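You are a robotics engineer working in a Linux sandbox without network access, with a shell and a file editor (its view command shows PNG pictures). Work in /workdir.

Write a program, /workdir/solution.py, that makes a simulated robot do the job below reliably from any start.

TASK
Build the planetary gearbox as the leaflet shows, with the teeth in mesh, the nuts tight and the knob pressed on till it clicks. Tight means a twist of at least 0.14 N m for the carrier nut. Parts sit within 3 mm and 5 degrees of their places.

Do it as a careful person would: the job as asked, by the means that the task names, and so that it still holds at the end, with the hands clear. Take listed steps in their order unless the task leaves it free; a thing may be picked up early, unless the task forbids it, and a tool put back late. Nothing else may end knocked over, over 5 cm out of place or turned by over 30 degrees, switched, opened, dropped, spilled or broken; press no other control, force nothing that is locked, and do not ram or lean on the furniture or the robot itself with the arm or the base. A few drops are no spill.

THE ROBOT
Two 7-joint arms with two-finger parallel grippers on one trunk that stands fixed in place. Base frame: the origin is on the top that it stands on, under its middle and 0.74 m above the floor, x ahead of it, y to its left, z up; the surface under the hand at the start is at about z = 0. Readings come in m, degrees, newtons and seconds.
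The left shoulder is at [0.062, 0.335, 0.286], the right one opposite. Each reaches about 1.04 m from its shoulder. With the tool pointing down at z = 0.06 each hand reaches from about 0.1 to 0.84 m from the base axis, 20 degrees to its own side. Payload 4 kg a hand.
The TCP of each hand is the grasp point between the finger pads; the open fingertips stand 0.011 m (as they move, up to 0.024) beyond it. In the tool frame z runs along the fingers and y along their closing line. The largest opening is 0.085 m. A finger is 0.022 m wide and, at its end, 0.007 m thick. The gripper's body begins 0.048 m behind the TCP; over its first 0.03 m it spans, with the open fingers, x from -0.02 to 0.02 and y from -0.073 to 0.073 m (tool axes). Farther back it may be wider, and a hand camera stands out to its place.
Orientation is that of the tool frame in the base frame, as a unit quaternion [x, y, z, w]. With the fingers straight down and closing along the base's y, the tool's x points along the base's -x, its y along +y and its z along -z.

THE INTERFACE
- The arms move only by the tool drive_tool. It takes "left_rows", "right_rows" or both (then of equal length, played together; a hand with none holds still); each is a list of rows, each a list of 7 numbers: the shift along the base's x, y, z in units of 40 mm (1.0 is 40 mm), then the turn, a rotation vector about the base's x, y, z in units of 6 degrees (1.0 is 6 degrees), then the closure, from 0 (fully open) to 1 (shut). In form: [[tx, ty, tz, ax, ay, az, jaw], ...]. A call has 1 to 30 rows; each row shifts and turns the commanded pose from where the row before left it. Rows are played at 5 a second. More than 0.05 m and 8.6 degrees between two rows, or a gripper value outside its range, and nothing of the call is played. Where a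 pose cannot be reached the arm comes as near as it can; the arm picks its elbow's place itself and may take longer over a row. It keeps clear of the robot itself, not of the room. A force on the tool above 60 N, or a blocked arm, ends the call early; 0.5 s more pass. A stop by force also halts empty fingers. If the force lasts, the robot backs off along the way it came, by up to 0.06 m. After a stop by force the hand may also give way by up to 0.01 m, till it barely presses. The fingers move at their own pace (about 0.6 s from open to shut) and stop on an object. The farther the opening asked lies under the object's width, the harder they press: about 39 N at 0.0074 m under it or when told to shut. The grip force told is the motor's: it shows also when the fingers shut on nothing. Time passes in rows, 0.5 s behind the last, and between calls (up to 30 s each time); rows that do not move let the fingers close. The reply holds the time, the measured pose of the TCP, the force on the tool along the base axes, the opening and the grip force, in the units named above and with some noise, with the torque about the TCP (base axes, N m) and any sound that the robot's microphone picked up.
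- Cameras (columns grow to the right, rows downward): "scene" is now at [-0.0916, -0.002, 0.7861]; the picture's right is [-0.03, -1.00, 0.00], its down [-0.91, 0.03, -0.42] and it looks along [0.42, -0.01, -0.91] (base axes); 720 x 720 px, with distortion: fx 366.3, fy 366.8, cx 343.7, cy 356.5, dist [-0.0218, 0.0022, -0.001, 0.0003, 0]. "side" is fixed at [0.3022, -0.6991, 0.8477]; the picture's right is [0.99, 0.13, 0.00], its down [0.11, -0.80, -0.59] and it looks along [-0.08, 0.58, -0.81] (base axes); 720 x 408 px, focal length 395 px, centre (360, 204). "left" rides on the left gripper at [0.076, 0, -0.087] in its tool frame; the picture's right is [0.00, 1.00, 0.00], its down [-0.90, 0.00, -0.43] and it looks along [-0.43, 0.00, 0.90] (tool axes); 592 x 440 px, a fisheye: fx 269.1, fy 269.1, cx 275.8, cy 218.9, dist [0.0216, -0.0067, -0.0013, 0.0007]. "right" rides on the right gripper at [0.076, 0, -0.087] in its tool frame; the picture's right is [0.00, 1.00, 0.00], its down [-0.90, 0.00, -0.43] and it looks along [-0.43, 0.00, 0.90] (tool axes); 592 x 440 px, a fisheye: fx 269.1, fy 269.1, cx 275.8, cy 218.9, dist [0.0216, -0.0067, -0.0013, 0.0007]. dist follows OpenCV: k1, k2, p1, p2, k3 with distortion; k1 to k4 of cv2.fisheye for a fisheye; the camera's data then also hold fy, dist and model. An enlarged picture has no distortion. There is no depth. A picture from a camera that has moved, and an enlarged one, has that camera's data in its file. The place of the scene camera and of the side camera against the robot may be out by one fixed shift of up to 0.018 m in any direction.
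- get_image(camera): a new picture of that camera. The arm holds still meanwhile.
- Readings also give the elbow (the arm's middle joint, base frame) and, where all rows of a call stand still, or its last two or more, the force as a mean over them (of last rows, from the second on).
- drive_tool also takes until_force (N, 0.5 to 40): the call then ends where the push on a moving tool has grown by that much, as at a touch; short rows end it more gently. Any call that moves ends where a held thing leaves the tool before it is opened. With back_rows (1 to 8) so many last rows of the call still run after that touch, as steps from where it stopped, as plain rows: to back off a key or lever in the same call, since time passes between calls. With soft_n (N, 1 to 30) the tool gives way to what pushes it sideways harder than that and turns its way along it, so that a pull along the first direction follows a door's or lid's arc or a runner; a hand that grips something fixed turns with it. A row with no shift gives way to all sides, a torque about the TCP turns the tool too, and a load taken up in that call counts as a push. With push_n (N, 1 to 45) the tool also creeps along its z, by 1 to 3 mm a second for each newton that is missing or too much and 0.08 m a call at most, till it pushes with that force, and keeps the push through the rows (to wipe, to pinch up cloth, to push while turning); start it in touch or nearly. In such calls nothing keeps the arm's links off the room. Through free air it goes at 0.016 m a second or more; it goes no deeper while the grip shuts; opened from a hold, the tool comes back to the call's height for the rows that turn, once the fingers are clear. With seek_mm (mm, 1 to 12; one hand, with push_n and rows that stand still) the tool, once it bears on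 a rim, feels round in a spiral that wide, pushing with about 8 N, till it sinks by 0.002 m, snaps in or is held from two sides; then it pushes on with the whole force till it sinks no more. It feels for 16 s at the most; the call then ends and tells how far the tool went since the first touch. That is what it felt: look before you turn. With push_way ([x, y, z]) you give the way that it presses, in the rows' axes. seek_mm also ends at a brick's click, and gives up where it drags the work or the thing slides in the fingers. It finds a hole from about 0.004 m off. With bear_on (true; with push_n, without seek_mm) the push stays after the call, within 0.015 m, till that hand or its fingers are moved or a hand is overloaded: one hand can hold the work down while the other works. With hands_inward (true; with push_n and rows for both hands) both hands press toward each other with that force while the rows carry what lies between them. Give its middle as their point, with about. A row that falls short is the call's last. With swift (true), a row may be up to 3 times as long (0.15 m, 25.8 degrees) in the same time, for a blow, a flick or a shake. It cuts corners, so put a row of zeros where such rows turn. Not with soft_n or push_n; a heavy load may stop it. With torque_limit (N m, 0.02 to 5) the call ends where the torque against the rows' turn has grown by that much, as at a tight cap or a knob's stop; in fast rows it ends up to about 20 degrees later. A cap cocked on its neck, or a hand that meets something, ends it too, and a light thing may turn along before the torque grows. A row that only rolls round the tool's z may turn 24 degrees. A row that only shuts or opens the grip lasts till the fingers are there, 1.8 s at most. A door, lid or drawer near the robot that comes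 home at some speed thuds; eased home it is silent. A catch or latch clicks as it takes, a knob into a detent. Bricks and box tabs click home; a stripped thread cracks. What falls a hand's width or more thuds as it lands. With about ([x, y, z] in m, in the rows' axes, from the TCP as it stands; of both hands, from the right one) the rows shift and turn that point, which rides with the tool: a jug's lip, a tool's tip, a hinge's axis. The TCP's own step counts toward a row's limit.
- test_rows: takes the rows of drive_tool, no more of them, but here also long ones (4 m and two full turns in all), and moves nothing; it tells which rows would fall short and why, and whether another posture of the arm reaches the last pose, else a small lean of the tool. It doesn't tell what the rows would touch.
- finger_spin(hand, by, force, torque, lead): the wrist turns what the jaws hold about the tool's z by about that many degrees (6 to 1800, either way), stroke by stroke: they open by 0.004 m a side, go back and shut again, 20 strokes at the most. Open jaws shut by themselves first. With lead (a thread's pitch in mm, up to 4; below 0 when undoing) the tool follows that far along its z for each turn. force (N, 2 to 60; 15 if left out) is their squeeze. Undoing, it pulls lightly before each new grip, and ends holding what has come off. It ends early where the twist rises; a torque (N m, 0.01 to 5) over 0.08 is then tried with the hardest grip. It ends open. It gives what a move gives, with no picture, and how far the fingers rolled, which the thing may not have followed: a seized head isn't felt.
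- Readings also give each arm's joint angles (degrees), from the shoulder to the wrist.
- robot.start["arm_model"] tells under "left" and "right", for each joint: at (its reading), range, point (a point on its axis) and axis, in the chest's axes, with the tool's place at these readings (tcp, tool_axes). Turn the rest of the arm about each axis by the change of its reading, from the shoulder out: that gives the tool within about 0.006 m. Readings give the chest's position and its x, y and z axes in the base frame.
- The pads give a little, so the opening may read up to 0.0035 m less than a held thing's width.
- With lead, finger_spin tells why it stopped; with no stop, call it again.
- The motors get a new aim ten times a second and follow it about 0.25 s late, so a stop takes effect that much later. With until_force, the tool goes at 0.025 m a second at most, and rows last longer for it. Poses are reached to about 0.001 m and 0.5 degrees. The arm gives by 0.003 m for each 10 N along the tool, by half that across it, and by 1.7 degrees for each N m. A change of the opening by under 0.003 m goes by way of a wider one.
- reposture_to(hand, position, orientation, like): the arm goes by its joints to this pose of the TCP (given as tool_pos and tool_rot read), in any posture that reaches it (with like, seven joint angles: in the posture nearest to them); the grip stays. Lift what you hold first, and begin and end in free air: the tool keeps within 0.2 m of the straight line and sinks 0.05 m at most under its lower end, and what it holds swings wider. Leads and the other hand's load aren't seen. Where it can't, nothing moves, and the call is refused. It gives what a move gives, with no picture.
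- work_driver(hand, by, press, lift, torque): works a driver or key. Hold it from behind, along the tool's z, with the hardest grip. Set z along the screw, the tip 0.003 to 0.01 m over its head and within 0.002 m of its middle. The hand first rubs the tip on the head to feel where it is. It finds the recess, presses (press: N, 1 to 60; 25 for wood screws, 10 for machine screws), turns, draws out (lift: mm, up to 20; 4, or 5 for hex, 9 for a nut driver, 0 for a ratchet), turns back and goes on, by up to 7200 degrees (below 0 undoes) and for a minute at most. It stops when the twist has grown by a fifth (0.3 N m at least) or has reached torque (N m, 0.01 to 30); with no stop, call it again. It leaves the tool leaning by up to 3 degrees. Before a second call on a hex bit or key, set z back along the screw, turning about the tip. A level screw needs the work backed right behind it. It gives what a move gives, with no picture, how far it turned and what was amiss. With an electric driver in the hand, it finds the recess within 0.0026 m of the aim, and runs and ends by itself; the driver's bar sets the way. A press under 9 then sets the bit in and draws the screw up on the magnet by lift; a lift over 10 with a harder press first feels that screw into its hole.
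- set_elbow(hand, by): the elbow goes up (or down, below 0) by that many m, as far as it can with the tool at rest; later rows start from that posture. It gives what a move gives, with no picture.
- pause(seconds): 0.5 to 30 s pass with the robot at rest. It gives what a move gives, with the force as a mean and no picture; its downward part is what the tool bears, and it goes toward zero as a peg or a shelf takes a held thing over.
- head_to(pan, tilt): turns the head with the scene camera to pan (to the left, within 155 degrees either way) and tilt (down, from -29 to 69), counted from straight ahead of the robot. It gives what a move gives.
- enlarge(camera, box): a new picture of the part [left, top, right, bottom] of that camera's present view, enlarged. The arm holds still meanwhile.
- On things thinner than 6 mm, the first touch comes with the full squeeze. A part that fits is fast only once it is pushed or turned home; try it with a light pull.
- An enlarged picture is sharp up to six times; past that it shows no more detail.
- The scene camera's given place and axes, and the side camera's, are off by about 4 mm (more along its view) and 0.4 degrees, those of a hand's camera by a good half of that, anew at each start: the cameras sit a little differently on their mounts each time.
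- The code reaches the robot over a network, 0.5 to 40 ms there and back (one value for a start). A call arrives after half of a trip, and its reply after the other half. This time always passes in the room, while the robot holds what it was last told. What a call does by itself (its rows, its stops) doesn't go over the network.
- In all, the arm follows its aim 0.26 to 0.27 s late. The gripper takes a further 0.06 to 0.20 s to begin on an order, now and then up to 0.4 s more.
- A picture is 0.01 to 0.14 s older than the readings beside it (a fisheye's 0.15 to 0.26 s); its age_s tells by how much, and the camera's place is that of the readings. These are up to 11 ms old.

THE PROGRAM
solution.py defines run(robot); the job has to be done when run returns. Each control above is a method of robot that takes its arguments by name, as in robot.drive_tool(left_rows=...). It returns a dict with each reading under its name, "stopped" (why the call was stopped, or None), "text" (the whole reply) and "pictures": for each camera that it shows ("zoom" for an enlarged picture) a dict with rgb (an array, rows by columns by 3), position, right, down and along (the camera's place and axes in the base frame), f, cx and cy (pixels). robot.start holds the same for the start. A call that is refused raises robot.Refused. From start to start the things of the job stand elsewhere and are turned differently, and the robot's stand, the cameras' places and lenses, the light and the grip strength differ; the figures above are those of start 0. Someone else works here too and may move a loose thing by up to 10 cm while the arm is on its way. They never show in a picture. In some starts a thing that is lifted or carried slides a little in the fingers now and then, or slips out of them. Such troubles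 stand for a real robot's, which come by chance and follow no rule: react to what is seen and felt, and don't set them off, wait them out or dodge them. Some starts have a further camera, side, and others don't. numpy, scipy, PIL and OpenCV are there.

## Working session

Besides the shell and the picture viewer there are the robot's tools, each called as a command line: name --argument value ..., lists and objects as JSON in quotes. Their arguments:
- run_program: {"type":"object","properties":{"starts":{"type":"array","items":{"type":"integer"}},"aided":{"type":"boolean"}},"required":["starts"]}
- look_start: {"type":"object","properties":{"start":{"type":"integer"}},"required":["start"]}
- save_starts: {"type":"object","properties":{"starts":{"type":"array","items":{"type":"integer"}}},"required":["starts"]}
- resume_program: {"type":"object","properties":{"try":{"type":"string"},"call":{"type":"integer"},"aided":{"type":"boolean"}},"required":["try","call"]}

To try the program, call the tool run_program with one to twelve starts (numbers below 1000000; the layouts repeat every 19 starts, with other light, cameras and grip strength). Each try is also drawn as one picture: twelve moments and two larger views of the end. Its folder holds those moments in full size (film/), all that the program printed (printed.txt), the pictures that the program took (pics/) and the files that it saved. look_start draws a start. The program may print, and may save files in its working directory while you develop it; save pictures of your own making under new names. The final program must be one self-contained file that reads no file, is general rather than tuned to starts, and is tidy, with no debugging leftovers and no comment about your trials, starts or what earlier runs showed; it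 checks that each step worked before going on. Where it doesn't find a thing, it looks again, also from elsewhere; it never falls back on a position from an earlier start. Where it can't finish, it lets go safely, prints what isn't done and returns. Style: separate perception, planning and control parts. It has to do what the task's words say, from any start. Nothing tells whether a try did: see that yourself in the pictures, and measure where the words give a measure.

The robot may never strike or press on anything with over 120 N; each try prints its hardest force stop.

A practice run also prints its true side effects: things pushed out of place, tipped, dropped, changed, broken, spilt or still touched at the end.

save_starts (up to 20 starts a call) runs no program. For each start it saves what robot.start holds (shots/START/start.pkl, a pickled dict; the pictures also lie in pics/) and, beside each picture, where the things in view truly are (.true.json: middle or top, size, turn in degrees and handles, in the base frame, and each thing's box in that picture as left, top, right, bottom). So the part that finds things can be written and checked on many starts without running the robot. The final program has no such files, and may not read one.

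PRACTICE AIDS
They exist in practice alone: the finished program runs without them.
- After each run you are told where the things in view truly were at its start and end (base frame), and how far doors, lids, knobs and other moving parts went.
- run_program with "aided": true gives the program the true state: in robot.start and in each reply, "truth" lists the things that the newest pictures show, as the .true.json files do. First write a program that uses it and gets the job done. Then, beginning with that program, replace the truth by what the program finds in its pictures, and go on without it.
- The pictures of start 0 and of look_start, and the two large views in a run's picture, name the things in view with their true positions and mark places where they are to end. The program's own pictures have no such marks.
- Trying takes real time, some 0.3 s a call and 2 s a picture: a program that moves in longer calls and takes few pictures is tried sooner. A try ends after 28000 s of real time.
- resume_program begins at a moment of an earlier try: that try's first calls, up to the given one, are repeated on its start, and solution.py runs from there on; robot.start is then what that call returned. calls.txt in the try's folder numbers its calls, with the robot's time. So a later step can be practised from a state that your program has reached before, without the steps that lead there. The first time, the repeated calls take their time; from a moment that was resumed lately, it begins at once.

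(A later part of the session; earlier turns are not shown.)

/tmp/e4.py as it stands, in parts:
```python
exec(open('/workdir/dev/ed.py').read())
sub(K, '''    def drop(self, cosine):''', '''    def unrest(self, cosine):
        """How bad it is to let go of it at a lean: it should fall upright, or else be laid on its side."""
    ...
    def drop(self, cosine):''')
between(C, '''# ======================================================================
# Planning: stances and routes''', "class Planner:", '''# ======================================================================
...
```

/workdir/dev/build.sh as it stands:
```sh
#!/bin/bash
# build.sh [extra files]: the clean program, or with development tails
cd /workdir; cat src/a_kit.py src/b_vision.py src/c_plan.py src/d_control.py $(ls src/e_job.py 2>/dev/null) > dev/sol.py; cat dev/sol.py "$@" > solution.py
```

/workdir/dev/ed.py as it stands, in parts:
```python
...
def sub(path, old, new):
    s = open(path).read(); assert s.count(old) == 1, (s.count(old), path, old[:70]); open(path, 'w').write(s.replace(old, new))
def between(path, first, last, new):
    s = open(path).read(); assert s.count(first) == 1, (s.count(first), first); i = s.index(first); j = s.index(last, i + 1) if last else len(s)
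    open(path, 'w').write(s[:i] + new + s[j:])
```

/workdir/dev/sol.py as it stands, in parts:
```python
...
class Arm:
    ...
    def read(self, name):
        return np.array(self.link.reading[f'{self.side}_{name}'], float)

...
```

```bash
cd /workdir; python - <<'E'
s=open('/tmp/e4.py').read()
i=s.index("sub(K, '''    def drop"); j=s.index("between(C, '''# ====")
s=s[:i]+s[j:]
s=s.replace("between(C,","between(P,").replace("sub(C,","sub(P,")
open('/tmp/e4.py','w').write(s)
E
cp -r src /tmp/src_pre_e4; python /tmp/e4.py; dev/build.sh; cat src/c_plan.py
```

```text
# ======================================================================
# Planning: the robot's body and the room
# ======================================================================

UPPER_ARM, FOREARM, WRIST_TO_TCP = 0.4208, 0.3143, 0.3095
FULL_OPENING = 0.085
HOVER = 0.085                         # height at which a part's foot travels
EASY_JOINTS = np.array([(-170, 170), (-115, 115), (-170, 170), (12, 143), (-130, 130), (12, 115), (-155, 155)])
PARKED = np.array([0, -15, 0, 65, 0, 110, 0.0])


def chain(first, last, count):
    return np.linspace(first, last, count, axis=-2)


# Spheres (x, y, z, radius): the head's post in the base frame, the hand in the tool frame.
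POST = np.vstack([chain((0, 0, 0, 0.047), (0, 0, 0.04, 0.04), 2),
                  *[chain((-0.11, y, z, 0.018), (0.047, y, z, 0.018), 8) for y in (-0.015, 0.015) for z in (0.075, 0.105)],
                  chain((0, 0, 0.1, 0.026), (-0.16, 0, 0.8, 0.026), 26), [(-0.14, 0, 0.82, 0.09)]])
HAND = np.array([(0, -0.045, -0.066, 0.028), (0, 0, -0.072, 0.028), (0, 0.045, -0.066, 0.028),
                 (0, 0, -0.105, 0.045), (0, 0, -0.145, 0.046), (0, 0, -0.195, 0.047), (0, 0, -0.25, 0.047),
                 (0.076, 0, -0.095, 0.024), (0.058, -0.025, -0.16, 0.025), (0.058, 0.025, -0.16, 0.025),
                 (-0.052, 0, -0.115, 0.028)])


def tip_reach(opening):
    """How far the fingertips stand beyond the TCP."""
    return 0.011 + 0.05715 * (np.sqrt(1 - (0.643 - (FULL_OPENING - opening) / 0.1143)**2) - 0.766)


def finger_spheres(opening):
    rows = [(x, 3.5, 3.5, 3.7) for x in (-7.5, 0, 7.5)] + [(x, 5, 14, 7) for x in (-5, 5)] + [(0, 9, 30, 13), (0, 20, 50, 21)]
    return np.array([(x * MM, side * (opening / 2 + out * MM), tip_reach(opening) - up * MM, radius * MM)
                     for x, out, up, radius in rows for side in (-1, 1)])


def tool_axes(facing, tilt=0.0):
    """Tool axes with the camera on the side of this heading and the fingers tilted toward it from straight down."""
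    facing, tilt = np.broadcast_arrays(np.float64(facing), np.radians(tilt))
    cos, sin = np.cos(tilt)[..., None], np.sin(tilt)[..., None]
    x, z = unit(facing) * cos + UP * sin, unit(facing) * sin - UP * cos
    return np.stack([x, np.cross(z, x), z], -1)


def carried(spheres, positions, axes):
    """Spheres of the tool frame at each of these poses."""
    centres = positions[:, None] + spheres[:, :3] @ axes.transpose(0, 2, 1)
    return np.concatenate([centres, np.broadcast_to(spheres[:, 3:], (len(positions), len(spheres), 1))], -1)


def gap(moving, fixed):
    """For each set of moving spheres, its least distance to the fixed ones."""
    a, b = moving[..., :3], fixed[:, :3]
    squares = (a * a).sum(-1)[..., None] + (b * b).sum(-1) - 2 * a @ b.T
    return ((np.sqrt(np.maximum(squares, 0)) - fixed[:, 3]).min(-1) - moving[..., 3]).min(-1)


def gap_to_solids(moving, solids):
    """The same, to upright cylinders (x, y, radius, top)."""
    low = moving[(moving[..., 2] - moving[..., 3]) < 0.1]
    if len(low) and len(solids):
        solids = solids[((solids[:, :2] > low[:, :2].min(0) - 0.1) & (solids[:, :2] < low[:, :2].max(0) + 0.1)).all(1)]
    if not len(low) or not len(solids):
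        return np.ones(len(moving))
    a, b = moving[..., :2], solids[:, :2]
    level = np.sqrt(np.maximum((a * a).sum(-1)[..., None] + (b * b).sum(-1) - 2 * a @ b.T, 0)) - solids[:, 2]
    distances = np.hypot(np.maximum(level, 0), np.maximum(moving[..., 2:3] - solids[:, 3], 0))
    return (distances.min(-1) - moving[..., 3]).min(-1)


class Kinematics:
    """One arm's geometry, for many postures at a time."""

    def __init__(self, model, chest):
        points = np.vstack([model['point'], model['tcp']]) + chest
        axes = np.vstack([model['axis'], model['tool_axes']])
        axes /= np.linalg.norm(axes, axis=1, keepdims=True)
        for k, angle in enumerate(model['at']):
            turn = spin(axes[k], -np.float64(angle))
            points[k + 1:] = (points[k + 1:] - points[k]) @ turn.T + points[k]
            axes[k + 1:] = axes[k + 1:] @ turn.T
        self.points, self.axes = points, axes
        self.foot = points[0] * [1, 1, 0]
        self.shoulder = self.foot + UP * points[1, 2]
        self.handed = np.sign(axes[0, 2])
        self.column = chain((*self.foot, 0.049), (*self.shoulder, 0.049), 10)

    def forward(self, postures):
        """The TCP, the tool's axes, and the joints' points and axes."""
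        turn = np.tile(np.eye(3), (len(postures), 1, 1))
        points, axes = [np.tile(self.points[0], (len(postures), 1))], []
        for k in range(7):
            axes.append(turn @ self.axes[k])
            turn = turn @ spin(self.axes[k], postures[:, k])
            points.append(points[-1] + turn @ (self.points[k + 1] - self.points[k]))
        return points[-1], turn @ self.axes[7:].T, np.stack(points[:-1], 1), np.stack(axes, 1)

    def solve(self, positions, axes):
        """Postures with the elbow upright for these poses, and which of them do reach."""
        wrist = positions - WRIST_TO_TCP * axes[..., 2] - self.shoulder
        heading, out = heading_of(wrist), np.hypot(wrist[:, 0], wrist[:, 1])
        elbow = np.arccos(np.clip(((wrist**2).sum(1) - UPPER_ARM**2 - FOREARM**2) / (2 * UPPER_ARM * FOREARM), -0.9, 0.99))
        lift = np.arctan2(out, wrist[:, 2]) - np.arctan2(FOREARM * np.sin(elbow), UPPER_ARM + FOREARM * np.cos(elbow))
        postures = np.zeros((len(positions), 7))
        postures[:, 0] = self.handed * heading
        postures[:, [1, 3, 5]] = np.degrees(np.stack([lift, elbow, np.maximum(np.pi - lift - elbow, 0.5)], 1))
        postures[:, 6] = self.handed * nearest(heading_of(axes[..., 0]) - heading, 0)
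        free = [0, 1, 3, 4, 5, 6]
        for _ in range(14):
            tcp, tool, points, hinges = self.forward(postures)
            error = np.hstack([positions - tcp, 0.3 * np.radians(rotation_between(tool, axes))])
            effect = np.concatenate([np.cross(hinges, tcp[:, None] - points), 0.3 * hinges], 2)[:, free]
            normal = effect @ effect.transpose(0, 2, 1) + 1e-5 * np.eye(6)
            step = np.degrees(np.linalg.solve(normal, effect @ error[..., None])[..., 0])
            postures[:, free] += step * 25 / np.maximum(abs(step).max(1, keepdims=True), 25)
        return nearest(postures, 0), np.linalg.norm(error, axis=1) < 0.3 * MM

    def spheres(self, postures, extra):
        """Those of the upper arm, of the forearm, and of the hand with these further ones."""
        tcp, tool, points, _ = self.forward(postures)

        def link(first, last, radius, count):
            return np.pad(chain(points[:, first], points[:, last], count), ((0, 0), (0, 0), (0, 1)), constant_values=radius)

        return link(1, 3, 0.056, 9), link(3, 5, 0.054, 7), carried(np.vstack([HAND, extra]), tcp, tool)

    def body(self, posture):
        """All spheres of the arm in one posture."""
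        return np.vstack([self.column, *(part[0] for part in self.spheres(posture[None], finger_spheres(0.06)))])


@dataclass
class Room:
    """The table's edges and the walls, as (outward normal, limit), and the leaflet that leans at the far edge."""
    edges: list = field(default_factory=list)
    walls: list = field(default_factory=list)
    leaflet: tuple = None             # the middle of its foot, the way it leans and half its width

    def leaflet_gap(self, points):
        if self.leaflet is None:
            return np.ones(points.shape[:-1])
        middle, back, half = self.leaflet
        slope = np.radians(58)
        face = np.maximum((points - middle) @ (UP * np.cos(slope) - back * np.sin(slope)), points[..., 2] - 0.29)
        return np.hypot(np.maximum(face, 0), np.maximum(abs((points - middle) @ np.cross(UP, back)) - half, 0))

    def open_table(self, points, margin=0.006):
        """Which points lie on the table, away from its edges and from the leaflet."""
        inside = self.leaflet_gap(points * [1, 1, 0]) > margin
        for normal, limit in self.edges:
            inside &= points @ normal < limit - margin
        return inside

    def gaps(self, spheres):
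        """For each set of spheres, its least distance to the walls and to the leaflet."""
        walls = np.min([limit - spheres[..., :3] @ normal for normal, limit in self.walls + [(UP, 10)]], 0)
        return (walls - spheres[..., 3]).min(-1), (self.leaflet_gap(spheres[..., :3]) - spheres[..., 3]).min(-1)


# ======================================================================
# Planning: the fingers in tight places
# ======================================================================

TILTS = np.array([0, 10, -10, 20, -20, 30, -30, 40, -40, 47, 55])
MARGINS = np.array([0.8, 1.3, 2, 3, 4]) * MM

# A finger's pieces by their two ends, in mm: height over the tip, half width, and span outward from the pad's face.
FINGER = (((0, 11, 0, 7), (37.5, 11, 0, 7)), ((6.5, 7.3, 12, 12), (48, 7.3, 30, 30)),
          ((39, 14, 0, 13), (45, 14.5, 0, 31)), ((50, 15, 0, 33), (60, 17, 0, 40)))


@cache
def finger_points(opening):
    """Points on both fingers, in the tool frame."""
    def spread(first, last):
        return np.linspace(first, last, 1 + int(np.ceil((last - first) / 4.5)))

    points = np.vstack([lattice(spread(-half, half), spread(near, far), [up]) for first, last in FINGER
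                        for up, half, near, far in chain(first, last, len(spread(first[0], last[0])))]) * MM
    points = points * [1, 1, -1] + [0, opening / 2, tip_reach(opening)]
    return np.vstack([points, points * [1, -1, 1]])


class Relief:
    """The heights of some solids and points round a place. What is above it can come straight down."""
    STEP, REACH = 0.4 * MM, 0.14

    def __init__(self, middle, solids, points=np.zeros((0, 3))):
        self.corner = middle[:2] - self.REACH
        heights = np.zeros((int(2 * self.REACH / self.STEP),) * 2, np.float32)
        for x, y, radius, top in solids[solids[:, 3].argsort()]:
            cv2.circle(heights, self.cells(np.array([x, y])).tolist(), round(radius / self.STEP), top, -1)
        np.maximum.at(heights, tuple(self.cells(points).T[::-1]), points[:, 2])
        self.grown = [cv2.dilate(heights, disc(margin, self.STEP)) + min(margin, 1.2 * MM) for margin in MARGINS]

    def cells(self, points):
        return np.round((points[..., :2] - self.corner) / self.STEP).astype(int)

    def margins(self, opening, positions, axes):
        """For each pose of the tool, the widest of the margins that its fingers keep, or 0."""
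        fingers, kept, alive = finger_points(opening), np.zeros(len(positions)), np.arange(len(positions))
        trials = [(0, self.grown[0], fingers[::11])] + [(*pair, fingers) for pair in zip(MARGINS, self.grown)]
        for margin, heights, points in trials:
            points = positions[alive, None] + points @ axes[alive].transpose(0, 2, 1)
            columns, rows = np.clip(self.cells(points), 0, len(heights) - 1).T
            alive = alive[(points[..., 2] > heights[rows, columns].T).all(1)]
            kept[alive] = margin
        return kept


def poses_on(points, lines, width, depths):
    """Poses of the tool whose pads meet at these points and close along these lines, and how weak their grips are."""
    index, tilts, aside, depth = lattice(range(len(points)), TILTS, (-7 * MM, 0, 7 * MM), depths).T
    index = index.astype(int)
    facings = heading_of(lines[index]) + 90
    axes = tool_axes(facings, tilts)
    positions = points[index] - axes[..., 0] * aside[:, None] - axes[..., 2] * (tip_reach(width) - depth)[:, None]
    return facings, tilts, positions, axes, 100 * abs(aside) + 0.004 / (depth + MM) + 6 * abs(lines[index, 2])


# ======================================================================
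# Planning: stances and routes
# ======================================================================

@dataclass
class Stance:
    """A pose of the hand in which it holds a part."""
    side: str
    part: Part
    facing: float
    tilt: float = 0.0
    sign: int = 1             # the part's axis lies on the tool's -y side (1) or on its +y side (-1)
    width: float = None       # between the pads
    play: float = 12 * MM     # between the part and the open fingers
    grip: tuple = None        # the part's foot and axes in the tool frame
    rough: bool = False       # it is held in some way that can't seat it
    drag: np.ndarray = None   # it isn't held, but dragged so far by the fingertips
    risk: float = 0.0
    cost: float = 0.0

    def __post_init__(self):
        if not self.rough:
            self.width = self.part.width
            self.grip = (np.array([0, -self.sign * self.part.offset, tip_reach(self.width) + self.part.tips]),
                         tool_axes(90 * self.sign).T)

    @property
    def opening(self):
        return min(self.width + self.play, FULL_OPENING)

    @property
    def axes(self):
        return tool_axes(self.facing, self.tilt)

    @cached_property
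    def hold(self):
        """The part's footing in the tool frame."""
        foot, axes = (self.axes @ pose for pose in self.grip)
        return Thing(self.part, foot, lean=axes).footing @ self.axes

    def position(self, footing):
        return footing - self.axes @ self.hold

    def thing(self, footing):
        """The held part."""
        thing = Thing.posed(self.part, self.position(footing) + self.axes @ self.grip[0], self.axes @ self.grip[1])
        thing.unsure = thing.tipped
        return thing

    def load(self):
        """Spheres that stand for the part, in the tool frame."""
        solids = self.thing(np.zeros(3)).solids()[::1 + len(self.part.solids) // 15]
        return np.column_stack([self.hold + solids[:, :3] @ self.axes, solids[:, 2]])


def parting_risks(part, axis):
    """For a part's axis in the tool frame, how bad it is to put it down with each of the tilts."""
    return part.unrest(axis @ tool_axes(0, TILTS)[:, 2].T)


class Planner:
    """Chooses where the hands take and put the parts, and how the arms get there."""

    def __init__(self, arms, scene):
        self.arms, self.scene = arms, scene
        self.failures = []

    def other(self, side):
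        return next(arm for arm in self.arms.values() if arm.side != side)

    def slack(self, side, postures, extra, solids, other_posture, checked=None):
        """How freely the arm stands in each posture: 1 is ample, 0 and less is too tight.

        checked is how many of the hand's spheres have to keep off the solids, if not all.
        """
        kinematics = self.arms[side].kinematics
        upper, fore, hand = kinematics.spheres(postures, extra)
        arm = np.concatenate([upper[:, 2:], fore, hand], 1)
        own = hand[:, :, None, :3] - upper[:, None, :7, :3]
        own = (np.linalg.norm(own, axis=-1) - hand[:, :, None, 3] - upper[:, None, :7, 3]).min((1, 2))
        robot = np.minimum(gap(arm, np.vstack([POST, self.other(side).kinematics.body(other_posture)])),
                           np.minimum(gap(hand, kinematics.column), own))
        walls, leaflet = self.scene.room.gaps(arm)
        table = (hand[:, :len(HAND), 2] - HAND[:, 3]).min(1)
        joints = np.minimum(postures - EASY_JOINTS[:, 0], EASY_JOINTS[:, 1] - postures).min(1)
        return np.min([np.where(joints < 0, joints / 50, 0.4 + joints / 20), (robot - 0.01) / 0.04, (walls - 0.015) / 0.05,
                       (leaflet - 0.008) / 0.04, (table - 0.004) / 0.02, (gap_to_solids(hand[:, :checked], solids) - MM) / 0.008,
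                       np.ones(len(postures))], 0)

    def rank(self, stances, foot, solids, checked=None):
        """Those stances of one arm that are free from a foot up to the travelling height, best first."""
        if not stances:
            return []
        side = stances[0].side
        arm, idle = self.arms[side], self.parking(self.other(side).side)
        axes = np.array([stance.axes for stance in stances])
        low = np.array([stance.position(foot) for stance in stances])
        fingers = finger_spheres(stances[0].opening)
        slack, alive = np.ones(len(stances)), np.arange(len(stances))
        for share in (0, 0.15, 0.4, 1):
            positions = low[alive] + share * (HOVER - foot[2]) * UP
            postures, reached = arm.kinematics.solve(positions, axes[alive])
            slack[alive] = np.minimum(slack[alive], np.where(reached, self.slack(side, postures, fingers, solids, idle, checked), -1))
            postures, alive = postures[slack[alive] > 0], alive[slack[alive] > 0]
            if not len(alive):
                return []
        for k, posture in zip(alive, postures):
            again = sum(s == side and np.linalg.norm(p - low[k]) < 0.03 and np.linalg.norm(rotation_between(a, axes[k])) < 25
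                        for s, p, a in self.failures)
            stances[k].cost = stances[k].risk + 1 / (slack[k] + 0.05) + abs(stances[k].tilt) / 30 + abs(posture[6]) / 150 + 6 * again
        return sorted((stances[k] for k in alive), key=lambda stance: stance.cost)

    def avoid(self, stance, foot):
        """Notes a stance that didn't work."""
        self.failures.append((stance.side, stance.position(foot), stance.axes))

    def grasps(self, side, thing):
        """Free grasps that can seat an upright part, best first."""
        part = thing.kind
        lines = thing.yaw + np.arange(0, 360, part.period) if part.period else np.arange(0, 360, 15)
        stances = [Stance(side, part, line + 90 * sign, 0, sign) for line in lines for sign in ((1, -1) if part.offset else (1,))]
        return self.rank(stances, thing.foot, self.scene.solids(but=thing))

    def reachable(self, thing, poses, drag=None):
        """Rough stances of both arms, best first, from poses given as (risk, facing, tilt, position, width, play)."""
        best = {(round(pose[1] % 360 / 10), pose[2]): pose for pose in sorted(poses, key=lambda pose: -pose[0])}
        found = []
        for side in self.arms:
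            stances = []
            for risk, facing, tilt, position, width, play in best.values():
                axes = tool_axes(facing, tilt)
                grip = (thing.foot - position) @ axes, axes.T @ thing.axes
                stances.append(Stance(side, thing.kind, facing, tilt, 1, width, play, grip, True, drag, risk))
            found += self.rank(stances, thing.footing, self.scene.solids(but=thing), len(HAND))
        return sorted(found, key=lambda stance: stance.cost)

    def rough_grasps(self, thing):
        """Grasps of any kind, best first. They are better the nearer to upright the part can be put down from them."""
        part, solids, handles = thing.kind, self.scene.solids(but=thing), np.array(thing.kind.handles)
        others, everything = Relief(thing.footing, solids), Relief(thing.footing, solids, thing.place(part.bulk))
        points, lines, poses = thing.place(handles[:, :3]), handles[:, 3:6] @ thing.axes.T, []
        for width in np.unique(handles[:, 6]):
            usable = (handles[:, 6] == width) & (abs(lines[:, 2]) < 0.28)
            facings, tilts, positions, axes, risks = poses_on(points[usable], lines[usable], width, (2.5 * MM, 5 * MM, 9 * MM))
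            risks += (parting_risks(part, thing.axes[:, 2] @ axes) + abs(TILTS) / 30).min(-1)
            free = np.flatnonzero(everything.margins(width + 4 * MM, positions, axes))
            shut = others.margins(width, positions[free], axes[free])
            for play in (4 * MM, 7 * MM, 12 * MM):
                margins = np.minimum(shut, everything.margins(width + play, positions[free], axes[free]))
                poses += [(risks[k] + 6 * MM / margin, facings[k], tilts[k], positions[k], width, play)
                          for k, margin in zip(free, margins) if margin]
        return self.reachable(thing, poses)

    def nudges(self, thing):
        """Stances in which the shut fingertips bear on a part, to drag it to where it has more room."""
        solids, bulk = self.scene.solids(but=thing), thing.place(thing.kind.bulk)
        top = bulk[bulk[:, 2] > bulk[:, 2].max() - 0.5 * MM].mean(0)
        walls = solids[solids[:, 3] > thing.footing[2] + 3 * MM]
        length, heading = lattice(np.arange(8, 33, 3) * MM, np.arange(0, 360, 15)).T
        drags = length[:, None] * unit(heading)
        paths = chain(np.zeros(3), drags, 9)
        room = (level_distance((thing.footing + paths)[..., None, :], walls) - walls[:, 2]).min(-1, initial=0.06)
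        passable = room.min(1) > min(room[0, 0], thing.kind.radius) - 1.5 * MM
        lines = unit(np.arange(0, 360, 10))
        facings, tilts, positions, axes, risks = poses_on(np.tile(top, (len(lines), 1)), lines, 0, [0])
        for k in sorted(np.flatnonzero(passable), key=lambda k: 0.05 * length[k] - room[k, -1])[:40:4]:
            swept = np.vstack([solids - [*shift[:2], 0, 0] for shift in paths[k]])
            margins = Relief(top, swept).margins(0, positions, axes) * (abs(tilts) <= 20)
            poses = [(risks[n] + abs(tilts[n]) / 10 + 6 * MM / margins[n], facings[n], tilts[n], positions[n], 0, 0)
                     for n in np.flatnonzero(margins)]
            if stances := self.reachable(thing, poses, drags[k]):
                return stances
        return []

    def outlooks(self, side, foot, tilts=(0,)):
        """Stances over a place from which a hand's camera sees it from up to three sides. The first tilt is the best."""
        found = []
        for middle in heading_of(foot - self.arms[side].kinematics.foot) + np.array([-100, 0, 100]):
            stances = [Stance(side, NUT, middle + extra, tilt) for extra in range(-40, 41, 10) for tilt in tilts]
            if free := self.rank(stances, over(foot, HOVER), NOTHING):
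                found.append(min(free, key=lambda s: s.cost + abs(s.facing - middle) / 40 + 1.5 * tilts.index(s.tilt)))
        return found

    def insertions(self, side, seat, signs=(1, -1)):
        base = self.scene.base
        stances = [Stance(side, seat.part, base.yaw + (seat.pin or 0) + line + 90 * sign, 0, sign)
                   for line in seat.lines for sign in (signs if seat.part.offset else (1, -1))]
        return self.rank(stances, seat.foot(base, seat.release), NOTHING)

    def direct(self, thing, seat):
        """Ways to take a part and put it on its seat with one hand, as (cost, grasp)."""
        ways = []
        for side, arm in self.arms.items():
            for grasp in self.grasps(side, thing)[:6]:
                insertions = self.insertions(side, seat, (grasp.sign,))
                if insertions:
                    ways.append((grasp.cost + insertions[0].cost + 1.5 * arm.parked, grasp))
                    if not thing.kind.offset:
                        break
        return ways

    def spots(self, grasp, thing, seat):
        """Free places where the hand, holding a part like this, can put it down for a better grasp: (cost, foot, stance)."""
        part, base, solids = thing.kind, self.scene.base, self.scene.solids(but=thing)
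        feet = MAP[::12, ::12].reshape(-1, 3) * [1, 1, 0]
        feet = feet[(level_distance(feet, base.foot) < 0.45) & self.scene.room.open_table(feet, part.radius + 0.06)]
        spheres = np.column_stack([feet, np.zeros(len(feet))])[:, None]
        space = np.minimum(gap_to_solids(spheres, solids), gap(spheres, POST) - 0.05) - part.radius
        reach = np.array([level_distance(feet, arm.kinematics.foot) for arm in self.arms.values()])
        merit = np.minimum(space, 0.07) - np.maximum(abs(reach - 0.48) - 0.15, 0).sum(0) - 0.03 * level_distance(feet, thing.foot)
        risks = dict(zip(TILTS, parting_risks(part, grasp.grip[1][:, 2])))
        tilts = {0, *sorted(TILTS, key=risks.get)[:4]} if grasp.rough else {0}
        found = []
        for foot in feet[space > 0.02][np.argsort(-merit[space > 0.02])][:24:3]:
            stances = [replace(grasp, facing=facing, tilt=tilt, risk=risks[tilt]) for facing in range(0, 360, 20) for tilt in tilts]
            for stance in self.rank(stances, foot, solids)[:1]:
                onward = self.direct(Thing(part, foot, stance.thing(foot).yaw, True), seat) if seat else [(0, None)]
                if onward:
                    found.append((stance.cost + min(cost for cost, _ in onward), foot, stance))
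            if len(found) == 3:
                break
        return sorted(found, key=lambda spot: spot[0])

    def fetch(self, things, seat):
        """The best of these parts to fetch for a seat, and the stance to begin with."""
        ways = [(cost, thing, grasp) for thing in things if not thing.tipped for cost, grasp in self.direct(thing, seat)]
        if min([way[0] for way in ways], default=99) > 9:
            grasps = [(grasp.cost + 4, thing, grasp) for thing in things for grasp in self.rough_grasps(thing)[:4]]
            ways += islice((way for way in sorted(grasps, key=lambda way: way[0]) if self.spots(way[2], way[1], seat)), 1)
        ways = ways or [(stance.cost, thing, stance) for thing in things for stance in self.nudges(thing)]
        if not ways:
            raise Setback(f'neither hand can get at the {seat.part.name}')
        return min(ways, key=lambda way: way[0])[1:]

    def refit(self, grasp, thing):
        """The like of a grasp, for a part that has just been measured."""
        if not grasp.rough and not thing.kind.period:
            options = self.rank([grasp], thing.foot, self.scene.solids(but=thing))
        else:
            options = self.rough_grasps(thing) if grasp.rough else self.grasps(grasp.side, thing)
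        options = [stance for stance in options if (stance.side, stance.sign, stance.opening) == (grasp.side, grasp.sign, grasp.opening)
                   and np.linalg.norm(rotation_between(stance.axes, grasp.axes)) < 20]
        if not options:
            raise Setback(f'the {thing.kind.name} needs another grasp')
        return options[0]

    def parking(self, side, turn=0):
        """A posture high over the table, with the hand's camera looking down."""
        kinematics, room = self.arms[side].kinematics, self.scene.room
        ahead = heading_of(room.edges[0][0]) if room.edges else 0
        postures = np.tile(PARKED, (9, 1))
        offsets = np.array([0, 15, -15, 30, -30, 45, -45, 60, -60])
        postures[:, 0] = kinematics.handed * nearest(ahead + turn + offsets, 0)
        spheres = np.concatenate(kinematics.spheres(postures, finger_spheres(FULL_OPENING)), 1)
        return postures[np.minimum(np.minimum(room.gaps(spheres)[0], gap(spheres, POST)), 0.07).argmax()]

    def waypoints(self, kinematics, start, goal):
        """Postures that a way may lead through; the first two are its ends."""
        tcp, tool, _, _ = kinematics.forward(np.array([start, goal]))
        nodes = [start, goal, (start + goal) / 2]
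        for rise in (0.04, 0.12, 0.25):
            postures, reached = kinematics.solve(tcp + rise * UP, tool)
            nodes += list(postures[reached])
        for lift, elbow, wrist in ((10, 120, 50), (25, 95, 60), (0, 105, 75), (15, 75, 90), (40, 60, 80),
                                   (-8, 135, 53), (-20, 115, 85), PARKED[[1, 3, 5]]):
            nodes += [np.array([node[0], lift, 0, elbow, 0, wrist, node[6]]) for node in nodes[:3]]
        return np.array(nodes)

    def routes(self, side, goal, extra):
        """Lists of postures that lead the arm freely to the goal by straight moves of its joints, quickest first."""
        kinematics, solids, other = self.arms[side].kinematics, self.scene.solids(), self.other(side).posture
        nodes = self.waypoints(kinematics, self.arms[side].posture, goal)
        slack = self.slack(side, nodes, extra, solids, other)
        enough = min(0.5, slack[:2].min() - 0.1)
        nodes = nodes[slack >= enough]

        @cache
        def free(first, last):
            postures = chain(nodes[first], nodes[last], 4 + int(abs(nodes[last] - nodes[first]).max() / 4))
            tcp = kinematics.forward(postures)[0]
            line = chain(tcp[0], tcp[-1], 20)
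            if np.linalg.norm(tcp[:, None] - line, axis=-1).min(1).max() > 0.15 or tcp[:, 2].min() < line[:, 2].min() - 0.04:
                return False
            return self.slack(side, postures, extra, solids, other).min() >= enough

        costs = 30 + abs(nodes[:, None] - nodes).max(-1)
        while (before := dijkstra(costs, indices=1, return_predecessors=True)[1])[0] >= 0:
            path = [0]
            while path[-1] != 1:
                path.append(int(before[path[-1]]))
            legs = list(zip(path, path[1:]))
            blocked = next((leg for leg in legs if not free(*leg)), None)
            if not blocked:
                yield nodes[path[1:]]
            first, last = blocked or legs[0]
            costs[first, last] = costs[last, first] = 0
```

```bash
cd /workdir; cat src/d_control.py
```

```text
# ======================================================================
# Control: one arm
# ======================================================================

ROW_SHIFT, ROW_TURN, ROWS_A_CALL = 0.04, 6.0, 30
GIVE = 0.2 * MM                       # of the arm and the pads, across the tool, for each newton


class Link:
    """The robot's controls, with the newest readings."""

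    def __init__(self, robot):
        self.robot, self.reading = robot, dict(robot.start)
        self.clicks = 0

    def call(self, control, **arguments):
        try:
            reply = getattr(self.robot, control)(**arguments)
        except self.robot.Refused as refusal:
            raise Setback(f'{control} was refused: {refusal}') from None
        self.reading.update(reply)
        self.clicks += any(line.startswith('heard') and ('snap' in line or 'click' in line) for line in reply['text'].splitlines())
        return reply


class Arm:
    """An arm with its gripper. Positions are those that its camera's pictures agree with."""

    def __init__(self, link, side):
        self.link, self.side = link, side
        self.kinematics = Kinematics(link.reading['arm_model'][side], link.reading['chest position'])
        self.bias = np.zeros(3)
        self.opening = self.width
        self.parked = False
        self.rest_aim()

    def read(self, name):
        return np.array(self.link.reading[f'{self.side}_{name}'], float)

    @property
    def position(self):
        return self.read('tool_pos') + self.bias

    @property
    def axes(self):
        return Rotation.from_quat(self.read('tool_rot')).as_matrix()

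    @property
    def posture(self):
        return self.read('joint angles')

    @property
    def width(self):
        return float(self.read('grip_width'))

    def rest_aim(self):
        """Takes the measured pose for the commanded one, as the robot does after a stop."""
        self.aim, self.aim_axes = self.read('tool_pos'), self.axes

    def agree_with(self, view):
        """Removes the offset between the pose readings and a picture of this hand's camera."""
        self.bias = view.given_origin - view.given_axes @ CAMERA_AXES.T @ CAMERA_MOUNT - self.read('tool_pos')

    def play(self, shifts, turns=0.0, **options):
        """Plays rows of shifts and of turns about one axis. Tells whether a touch ended them."""
        turns = np.broadcast_to(turns, shifts.shape)
        closure = np.full(len(shifts), np.clip(1 - self.opening / FULL_OPENING, 0, 1))
        rows = np.column_stack([shifts / ROW_SHIFT, turns / ROW_TURN, closure]).tolist()
        start, shift = self.aim, shifts.sum(0)
        self.aim, self.aim_axes = start + shift, Rotation.from_rotvec(turns.sum(0), degrees=True).as_matrix() @ self.aim_axes
        self.parked &= not shifts.any()
        for first in range(0, len(rows), ROWS_A_CALL):
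            reply = self.link.call('drive_tool', **{f'{self.side}_rows': rows[first:first + ROWS_A_CALL]}, **options)
            if 'as much as was asked' in (reply['stopped'] or ''):
                self.aim = start + shift * ((self.read('tool_pos') - start) @ shift) / (shift @ shift)
                return True
            if reply['stopped'] or 'out of reach' in reply['text']:
                self.rest_aim()
                raise Setback(f"the {self.side} arm stopped: {reply['stopped'] or 'out of reach'}")
        return False

    def shift(self, shift, turn=np.zeros(3), pace=0.02):
        """Moves gently by a shift and a turn, at most by pace in a row."""
        count = 1 + int(np.ceil(1.6 * max(np.linalg.norm(shift) / pace, np.linalg.norm(turn) / 5)))
        shares = np.sin(np.pi * (np.arange(count) + 0.5) / count)[:, None]
        self.play(shift * shares / shares.sum(), turn * shares / shares.sum())

    def jiggle(self, shift, radius, twist):
        """Makes a shift, circles round its end and twists to and fro."""
        t = np.linspace(0, 1, 25)[:, None]
        path = np.minimum(8 * t, 1) * shift + radius * (1 - (2 * t - 1)**4) * unit(720 * t[:, 0])
        self.play(np.diff(path, axis=0), np.diff(twist * np.sin(2 * np.pi * t), axis=0) * UP)

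    def move(self, position, axes=None, pace=0.02):
        turn = np.zeros(3) if axes is None else rotation_between(self.aim_axes, axes)
        self.shift(position - self.bias - self.aim, turn, pace)

    def rise(self, height, pace=0.015):
        """Lifts the TCP straight up to a height."""
        if height > self.position[2] + MM:
            self.shift((height - self.bias[2] - self.aim[2]) * UP, pace=pace)

    def feel_down(self, height, force, pace=2 * MM):
        """Lowers the TCP toward a height. Tells whether it touched something on the way."""
        drop = self.bias[2] + self.aim[2] - height
        count = int(np.ceil(drop / pace))
        return drop > 0.1 * MM and self.play(np.tile(-drop / count * UP, (count, 1)), until_force=force)

    def force(self):
        """The mean force on the tool at rest."""
        self.play(np.zeros((4, 3)))
        return self.read('mean force')

    def set_opening(self, opening):
        self.opening = float(np.clip(opening, 0, FULL_OPENING))
        self.play(np.zeros((3, 3)))

    def holds(self, grasp):
        if grasp.rough:
            return self.width > self.opening + 4 * MM
        return self.opening < grasp.width and abs(self.width - grasp.width) < 3.8 * MM

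    def take_posture(self, posture):
        position, axes = (pose[0] for pose in self.kinematics.forward(posture[None])[:2])
        reply = self.link.call('reposture_to', hand=self.side, position=position.tolist(), like=posture.tolist(),
                               orientation=Rotation.from_matrix(axes).as_quat().tolist())
        self.aim, self.aim_axes, self.parked = position, axes, False
        if reply['stopped'] or np.linalg.norm(self.read('tool_pos') - position) > 0.01:
            self.rest_aim()
            raise Setback(f"the {self.side} arm stopped: {reply['stopped'] or 'short of its aim'}")

    def screw(self, angle, lead, torque):
        """Turns what lies between the fingers. Gives the twist that ended the turn, or 0."""
        reply = self.link.call('finger_spin', hand=self.side, by=angle, lead=lead, torque=torque)
        self.opening = self.width
        self.rest_aim()
        stopped = reply['stopped'] or ''
        if 'rose to the torque' in reply['text']:
            return torque
        if twist := re.search(r'about (\d+\.\d+) N m', stopped):
            return float(twist[1])
        if stopped:
            raise Setback(f'the fingers could not turn: {stopped}')
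        return 0


# ======================================================================
# Control: looking
# ======================================================================

class Eyes:
    """Takes pictures with the head's camera and those of the hands."""

    def __init__(self, link, arms):
        self.link, self.arms = link, arms
        self.cameras = {name: Camera() for name in ('scene', *arms)}
        self.lenses = {}

    def overview(self, name):
        self.link.call('pause', seconds=0.5)
        picture = self.link.call('get_image', camera=name)['pictures'][name]
        self.lenses[name] = picture
        spheres = np.vstack([POST] + [arm.kinematics.body(arm.posture) for arm in self.arms.values()])
        return Overview(View(picture, self.cameras[name]), spheres)

    def close_up(self, arm, solids, margin):
        """An enlarged picture of these upright cylinders by a hand's camera."""
        self.link.call('pause', seconds=0.5)
        lens, camera = self.lenses[arm.side], self.cameras[arm.side]
        right, down, along = (arm.axes @ CAMERA_AXES).T
        now = View({**lens, 'position': arm.position + arm.axes @ CAMERA_MOUNT, 'right': right, 'down': down, 'along': along}, camera)
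        pixels = now.project(on_circles(solids + [0, 0, margin, 0], 12)[0])
        size = np.array(lens['rgb'].shape[1::-1])
        first, last = np.clip(pixels.min(0), 0, size - 40), np.clip(pixels.max(0) + 1, 40, size)
        box = [int(value) for value in (*first, *np.maximum(last, first + 40))]
        view = View(self.link.call('enlarge', camera=arm.side, box=box)['pictures']['zoom'], camera)
        arm.agree_with(view)
        return view
```

```bash
cd /workdir; cat src/e_job.py
```

```text
# ======================================================================
# Control: the job
# ======================================================================

SQUEEZE, LOOSEN = 16 * MM, 5 * MM     # openings under and over a part's width
STRADDLE = 12.5 * MM                  # an opening that clears a pin
THREAD_PITCH = 0.8                    # mm
NUT_TORQUE, LEAST_NUT_TORQUE = 0.2, 0.16
NEAR, WIDE = 0.025, 0.09              # spans in which a part is looked for from several sides
LEAST_SCORE = {NEAR: 0.65, WIDE: 0.45}
ATTEMPTS = 10


class Job:
    """Works through the leaflet, checking each step."""

    def __init__(self, robot):
        self.link = Link(robot)
        self.arms = {side: Arm(self.link, side) for side in ('left', 'right')}
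        self.eyes = Eyes(self.link, self.arms)
        self.scene = Scene()
        self.planner = Planner(self.arms, self.scene)
        self.grasp = None             # how a hand holds a part just now
        self.placed = None            # the stance in which a part was left on the next seat
        self.last_held = None         # where a part last left the fingers

    def run(self):
        try:
            self.retry(self.survey)
            for seat in LEAFLET:
                self.retry(self.build, seat)
        except Setback as setback:
            print(f'Giving up: {setback}. Not done:', ', '.join(seat.name for seat in LEAFLET[len(self.scene.built):]))
        self.withdraw()

    def retry(self, step, *arguments):
        for attempt in range(1, ATTEMPTS + 1):
            try:
                return step(*arguments)
            except Setback as setback:
                if attempt == ATTEMPTS:
                    raise
                print(f'Trying again: {setback}')

    def withdraw(self):
        """Puts down what is held and takes both hands clear."""
        for step in ([self.put_down] if self.grasp else []) + [partial(self.park, arm) for arm in self.arms.values()]:
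            try:
                self.retry(step)
            except Setback as setback:
                print(f'Could not withdraw: {setback}')

    # ---------------------------------------------------------------- getting about

    def travel(self, arm, goal):
        """Takes an arm to a posture, with what it holds."""
        extra = finger_spheres(arm.width)
        if self.grasp and self.grasp.side == arm.side:
            extra = np.vstack([extra, self.grasp.load()])
        self.clear_table(arm)
        trouble = Setback(f'the {arm.side} arm has no free way')
        for route in islice(self.planner.routes(arm.side, goal, extra), 6):
            start = arm.posture
            try:
                for posture in route:
                    arm.take_posture(posture)
                return
            except Setback as setback:
                trouble = setback
                if abs(arm.posture - start).max() > 3:
                    break
        raise trouble

    def clear_table(self, arm):
        """Lifts a hand that is still down among the parts."""
        held = self.grasp and self.grasp.side == arm.side
        lowest = arm.position + arm.axes @ (self.grasp.hold if held else [0, 0, tip_reach(arm.width)])
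        if lowest[2] < HOVER - 0.006:
            arm.rise(arm.position[2] + HOVER - lowest[2])

    def hover(self, stance, foot, height=HOVER):
        """Brings a hand in a stance over a place."""
        arm = self.arms[stance.side]
        self.park(self.planner.other(arm.side))
        postures, reached = arm.kinematics.solve(stance.position(over(foot, height))[None], stance.axes[None])
        try:
            if not reached[0]:
                raise Setback(f'the {arm.side} arm does not reach')
            self.travel(arm, postures[0])
        except Setback:
            self.planner.avoid(stance, foot)
            raise

    def park(self, arm):
        if not arm.parked:
            self.travel(arm, self.planner.parking(arm.side))
            arm.parked = True

    # ---------------------------------------------------------------- finding things

    def survey(self):
        """Reads the room, and finds the kit with both hands' cameras high over the table."""
        feet = np.array([arm.kinematics.foot for arm in self.arms.values()])
        first = [self.eyes.overview('scene')]
        self.scene.room = read_room(first, feet)
        for arm in self.arms.values():
            self.park(arm)
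        overviews = [self.eyes.overview(name) for name in (*self.arms, 'scene')]
        self.scene.room = read_room(first + overviews, feet)
        for overview in overviews[:2]:
            self.scene.update(overview)
        known = [thing for thing in (self.scene.base, self.scene.rack, *self.scene.loose) if thing]
        head = overviews[2]
        head.view.camera.shift += camera_shift(head.view.origin, head.things(self.scene.room), known)
        self.scene.update(self.eyes.overview('scene'))
        for look in self.lookouts(45, -45, 0, 100, -100):
            if not self.scene.base or any(self.scene.lacks(part) for part in PARTS):
                with suppress(Setback):
                    look()
        if not self.scene.base:
            raise Setback('the base is nowhere to be seen')
        self.scene.surveyed = True

    def lookouts(self, *turns):
        return [partial(self.look_from_above, arm, turn) for turn in turns for arm in self.arms.values()]

    def look_from_above(self, arm, turn):
        self.park(self.planner.other(arm.side))
        if turn or not arm.parked:
            self.travel(arm, self.planner.parking(arm.side, turn))
        arm.parked = turn == 0
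        self.look_round(arm)

    def look_round(self, arm):
        for name in (arm.side, 'scene'):
            self.scene.update(self.eyes.overview(name))

    def account_for(self, part):
        """Looks further and further, till as many of a part are known as the kit has."""
        scene = self.scene
        places = [scene.base.foot] if self.last_held is None else [self.last_held, scene.base.foot]
        places += list(scene.rack.place(0.06 * unit([0, 180]))) if scene.rack else []
        places += list(scene.base.place(0.085 * unit([45, 135, 225, 315])))
        looks = self.lookouts(0) + [partial(self.study, part, place, WIDE) for place in places] + self.lookouts(45, -45, 100, -100)
        for _ in range(3 * len(looks)):
            thing = min(scene.lying(part, unsure=True), key=lambda thing: thing.doubt, default=None)
            if not scene.lacks(part) or not (thing or looks):
                return
            with suppress(Setback):
                if thing:
                    scene.loose.remove(thing)
                    self.study(part, thing.footing, NEAR)
                else:
                    looks.pop(0)()

    def study(self, part, place, span):
        """Notes how a part lies that is within span of a place. One that a wide look finds needs a near one."""
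        views = self.views_of(place, span + part.radius + 0.005)
        thing, score = locate_stray(views, part, place, span, [thing for thing in self.scene.things() if not thing.unsure])
        if score > LEAST_SCORE[span]:
            thing.unsure = span == WIDE
            self.scene.add(thing)

    def candidates(self, part):
        """The parts to fetch next, after a new look at the table. Those that lie on the base come first."""
        self.scene.update(self.eyes.overview('scene'))
        self.account_for(part)
        things = self.scene.lying(part)
        things = [thing for thing in things if level_distance(thing.foot, self.scene.base.foot) < PLATE_HALF] or things
        if not things:
            raise Setback(f'no {part.name} is to be seen')
        return [thing for thing in things if thing.doubt == min(other.doubt for other in things)]

    def base_view(self, arm):
        corners = self.scene.base.place(outline(PLATE_HALF, PLATE_HALF, 3)[0])
        return self.eyes.close_up(arm, np.column_stack([corners[:, :2], np.zeros(12), np.full(12, PLATE_TOP)]), 0.012)

    def lose_base(self, arm):
        self.scene.base.exact = False
        self.look_round(arm)
        raise Setback('the base is not where it was')

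    def measure_base(self, arm):
        """Measures the base from where the hand hovers over it."""
        view, base = self.base_view(arm), self.scene.base
        found = base.exact and locate_base([view], base) or locate_base([view], base, (12, 6, 3, 1.5))
        if not found:
            self.lose_base(arm)
        self.scene.base = found

    def calibrate(self, arm):
        """Learns how a hand's camera sits, from pictures of the base from three sides."""
        base, views = self.scene.base, []
        for stance in self.planner.outlooks(arm.side, base.foot):
            self.hover(stance, base.foot)
            views.append(self.base_view(arm))
        rough = views and locate_base(views[:1], base, (12, 6, 3))
        found = rough and locate_base(views, rough, (8, 4, 2, 1.5), calibrate=True)
        if not found:
            self.lose_base(arm)
        self.scene.base = found if self.scene.built else turn_to_pins(views, found)
        self.eyes.cameras[arm.side].calibrated = True

    def views_of(self, place, span):
        """Pictures of a place from several sides."""
        options = [self.planner.outlooks(side, place, (-20, 0, 25, 50)) for side in self.arms]
        stances = min(options, key=lambda stances: sum(min(stance.cost, 5) - 8 for stance in stances))
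        if not stances:
            raise Setback('neither hand gets a close look')
        arm, views = self.arms[stances[0].side], []
        if not self.eyes.cameras[arm.side].calibrated:
            self.calibrate(arm)
        arm.set_opening(FULL_OPENING)
        for stance in stances:
            self.hover(stance, place)
            views.append(self.eyes.close_up(arm, np.array([[*place[:2], span, height] for height in (0, 0.05)]), 0))
        return views

    # ---------------------------------------------------------------- fetching

    def fetch(self, seat):
        """Gets a part for a seat into a hand that can put it there."""
        for _ in range(6):
            thing, grasp, awkward = self.planner.fetch(self.candidates(seat.part), seat)
            arm = self.arms[grasp.side]
            if not self.eyes.cameras[arm.side].calibrated:
                self.calibrate(arm)
            self.take(arm, thing, grasp)
            if not awkward:
                return
            self.put_down(seat)
        raise Setback(f'the {seat.part.name} stays awkward to take')

    def examine(self, arm, thing, grasp):
        """Measures an upright part that the hand hovers over, and fits the grasp to it."""
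        part = thing.kind
        span = 0.014 if part is BEARING else 0.022
        view = self.eyes.close_up(arm, thing.solids(), span + 0.004)
        found = locate_part(view, thing, span, turn=8 if part.period else 0)
        if not found:
            thing.unsure = True
            self.scene.update(self.eyes.overview(arm.side))
            raise Setback(f'the {part.name} is not where it was')
        thing.foot, thing.yaw, thing.exact, thing.doubt = over(found.foot, thing.foot[2]), found.yaw, True, 0
        if part.period:
            grasp.facing = nearest(thing.yaw + 90 * grasp.sign, grasp.facing, part.period)
        if not self.planner.rank([grasp], thing.foot, self.scene.solids(but=thing)):
            raise Setback(f'the {part.name} needs another grasp')

    def take(self, arm, thing, grasp):
        self.clear_table(arm)
        arm.set_opening(grasp.opening)
        self.hover(grasp, thing.footing, max(HOVER, thing.footing[2] + 0.05))
        if not grasp.rough:
            self.examine(arm, thing, grasp)
        position = grasp.position(thing.footing)
        try:
            arm.move(position + 0.05 * UP, grasp.axes)
            if arm.feel_down(position[2], 8, pace=4 * MM):
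                if arm.position[2] > position[2] + (3 if grasp.rough else 1.5) * MM:
                    raise Setback(f'the fingers met something beside the {grasp.part.name}')
                arm.shift(0.7 * MM * UP)
            arm.set_opening(0 if grasp.rough else grasp.width - SQUEEZE)
            if not arm.holds(grasp):
                raise Setback(f'the fingers did not close on the {grasp.part.name}')
        except Setback:
            thing.unsure = True
            self.planner.avoid(grasp, thing.footing)
            arm.set_opening(grasp.opening)
            self.clear_table(arm)
            raise
        self.scene.loose.remove(thing)
        self.grasp = grasp
        with self.holding():
            arm.rise(position[2] + 0.015, pace=5 * MM)
            self.clear_table(arm)

    @contextmanager
    def holding(self, over_seat=None):
        """Watches for the loss of the held part. From a stance over its seat it may have fallen onto that."""
        arm, grasp = self.arms[self.grasp.side], self.grasp
        try:
            yield
        finally:
            if self.grasp and not arm.holds(grasp):
                self.grasp, self.placed, self.last_held = None, over_seat, arm.position
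                arm.set_opening(grasp.width + LOOSEN)
                raise Setback(f'the {grasp.part.name} slipped out of the fingers')

    def let_go(self, arm):
        grasp, self.grasp, self.last_held = self.grasp, None, arm.position
        arm.set_opening(max(grasp.width, arm.width) + LOOSEN)

    def put_down(self, seat=None):
        """Sets the held part on a free place, from where it can be taken for a seat."""
        grasp, arm = self.grasp, self.arms[self.grasp.side]
        spots = self.planner.spots(grasp, Thing(grasp.part, arm.position), seat)
        if not spots:
            raise Setback(f'there is no room to put the {grasp.part.name} down')
        _, foot, stance = spots[0]
        with self.holding():
            self.hover(stance, foot)
            position = stance.position(foot)
            arm.move(position + 0.02 * UP)
            arm.feel_down(position[2] - 0.012, 3, pace=1.5 * MM)
        self.let_go(arm)
        self.scene.loose.append(stance.thing(foot))
        arm.set_opening(max(stance.opening, arm.opening))
        self.clear_table(arm)

    # ---------------------------------------------------------------- fitting

    def build(self, seat):
        """Brings a part to its seat and makes sure that it sits there."""
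        if not self.placed:
            self.place(seat)
        thing = self.inspect(seat)
        if seat.part is NUT and seat.holds(thing, self.scene.base, proud=9 * MM):
            self.tighten(seat, thing)
            if not seat.holds(self.inspect(seat), self.scene.base):
                raise Setback(f'the {seat.name} is not all the way down')
        elif not seat.holds(thing, self.scene.base):
            thing.unsure, self.placed = True, None
            self.scene.loose.append(thing)
            raise Setback(f'the {seat.name} does not sit right')
        self.scene.built.append(seat)
        self.placed = None

    def place(self, seat):
        """Fetches a part and leaves it on its seat."""
        if not self.grasp:
            self.fetch(seat)
        arm = self.arms[self.grasp.side]
        stances = self.planner.insertions(arm.side, seat, (self.grasp.sign,)) if self.grasp.tilt == 0 and not self.grasp.rough else []
        if not stances:
            self.put_down(seat)
            raise Setback(f'the {seat.part.name} needs another grasp')
        stance = min(stances, key=lambda s: s.cost + np.linalg.norm(rotation_between(arm.axes, s.axes)) / 300)
        with self.holding():
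            self.hover(stance, seat.foot(self.scene.base, seat.release))
        with self.holding(stance):
            hold = self.align(arm, seat, stance)
            self.link.clicks = 0
            self.insert(arm, seat, hold)
            if seat.part is KNOB:
                self.press_home(arm, seat, hold)
        self.let_go(arm)
        self.placed = stance

    def align(self, arm, seat, stance):
        """Brings the held part just over its seat. Gives the way from the TCP to its foot."""
        part = seat.part
        self.measure_base(arm)
        expected = Thing(part, arm.position + arm.axes @ stance.hold, heading_of(arm.axes[:, 0]) - 90 * stance.sign, True)
        view = self.eyes.close_up(arm, expected.solids(), 0.008)
        held = locate_part(view, expected, 0.005, hinge=arm.axes[:, 1], slack=(1.5 * MM, 0.7, 0.3), turn=2 if part.period else 0)
        if not held or np.linalg.norm(held.foot - expected.foot) > 4 * MM or held.lean[2, 2] < np.cos(np.radians(3)):
            self.put_down(seat)
            raise Setback(f'the {part.name} sits askew in the fingers')
        turn = spin(UP, np.float64(nearest(self.scene.base.yaw - held.yaw, 0, part.period) if part.period else 0))
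        hold = turn @ (held.foot - arm.position)
        arm.move(seat.foot(self.scene.base, seat.entry + 5 * MM) - hold, turn @ arm.aim_axes)
        return hold

    def insert(self, arm, seat, hold):
        """Lowers the held part onto its seat. Where it is stopped, it gives way to the side and is jiggled."""
        bottom, stops = seat.release - hold[2], []
        while arm.feel_down(bottom, 4) and arm.position[2] > bottom + 1.5 * MM:
            stuck = sum(arm.position[2] > stop - 1.5 * MM for stop in stops)
            if stuck == 5 or len(stops) == 15:
                if arm.position[2] + hold[2] < seat.entry - 2.5 * MM:
                    return
                self.clear_table(arm)
                raise Setback(f'the {seat.part.name} does not go onto its seat')
            stops.append(arm.position[2])
            arm.shift(-2 * MM * UP)
            force = arm.force()
            aside = np.clip(force * GIVE, -MM, MM) * [1, 1, 0]
            if force[2] > 1.5 or stuck:
                arm.jiggle(aside, (0.8 + 0.4 * stuck) * MM, seat.part.twist)
            else:
                arm.shift(aside)

    def press_home(self, arm, seat, hold):
        """Presses the knob down till it clicks."""
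        for force in (10, 20, 35):
            if not self.link.clicks:
                arm.feel_down(seat.height - hold[2] - 0.012, force, pace=1.5 * MM)

    def tighten(self, seat, nut):
        """Runs a nut down its thread, till it has twice been found tight."""
        arm, height, verdicts = self.arms[self.placed.side], min(nut.foot[2], seat.release), 0
        arm.set_opening(self.placed.opening)
        for _ in range(7):
            position = self.placed.position(seat.foot(self.scene.base, max(height, seat.height + 0.5 * MM)))
            arm.move(np.append(position[:2], max(arm.position[2], position[2])))
            if arm.feel_down(position[2], 6):
                raise Setback(f'the fingers met something beside the {seat.name}')
            verdicts += arm.screw(900, THREAD_PITCH, NUT_TORQUE) >= LEAST_NUT_TORQUE
            if verdicts == 2:
                return
            height -= 900 / 360 * THREAD_PITCH * MM
        raise Setback(f'the {seat.name} does not come tight')

    def feel_height(self, arm, seat):
        """The height of a round part's foot on its seat, by a touch to both sides of the pin. It is pressed if it stands proud."""
        arm.set_opening(STRADDLE)
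        reach = seat.part.paint[:, 3].max() + tip_reach(STRADDLE)
        arm.move(seat.foot(self.scene.base, seat.entry + reach + 4 * MM))
        arm.feel_down(seat.height + reach - 4 * MM, 3)
        if arm.position[2] - reach > seat.height + MM and seat.part is not NUT:
            arm.feel_down(seat.height + reach - 12 * MM, 25 if seat.part is KNOB else 12, pace=MM)
            arm.shift(8 * MM * UP)
            arm.feel_down(seat.height + reach - 4 * MM, 3)
        height = arm.position[2] - reach
        self.clear_table(arm)
        return height

    def inspect(self, seat):
        """Measures the part that was left on a seat, if need be from several sides."""
        arm = self.arms[self.placed.side]
        if arm.opening < seat.part.width + LOOSEN / 2:
            arm.set_opening(seat.part.width + LOOSEN)
        others = [stance for stance in self.planner.insertions(arm.side, seat)
                  if abs(nearest(stance.facing - self.placed.facing, 0)) > 50]
        for stance in [self.placed] + others[:2]:
            self.hover(stance, seat.foot(self.scene.base, seat.release))
            self.measure_base(arm)
            bulk = [Thing(seat.part, seat.foot(self.scene.base, height), self.scene.base.yaw, True).solids()
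                    for height in (seat.height, seat.entry)]
            thing = locate_on_seat(self.eyes.close_up(arm, np.vstack(bulk), 0.01), seat, self.scene.base)
            if thing:
                self.placed = stance
                if not seat.part.offset and seat.holds(thing, self.scene.base, proud=HOVER):
                    thing.foot[2] = self.feel_height(arm, seat)
                return thing
        self.placed = None
        raise Setback(f'the {seat.part.name} is not on its seat')


def run(robot):
    Job(robot).run()
```

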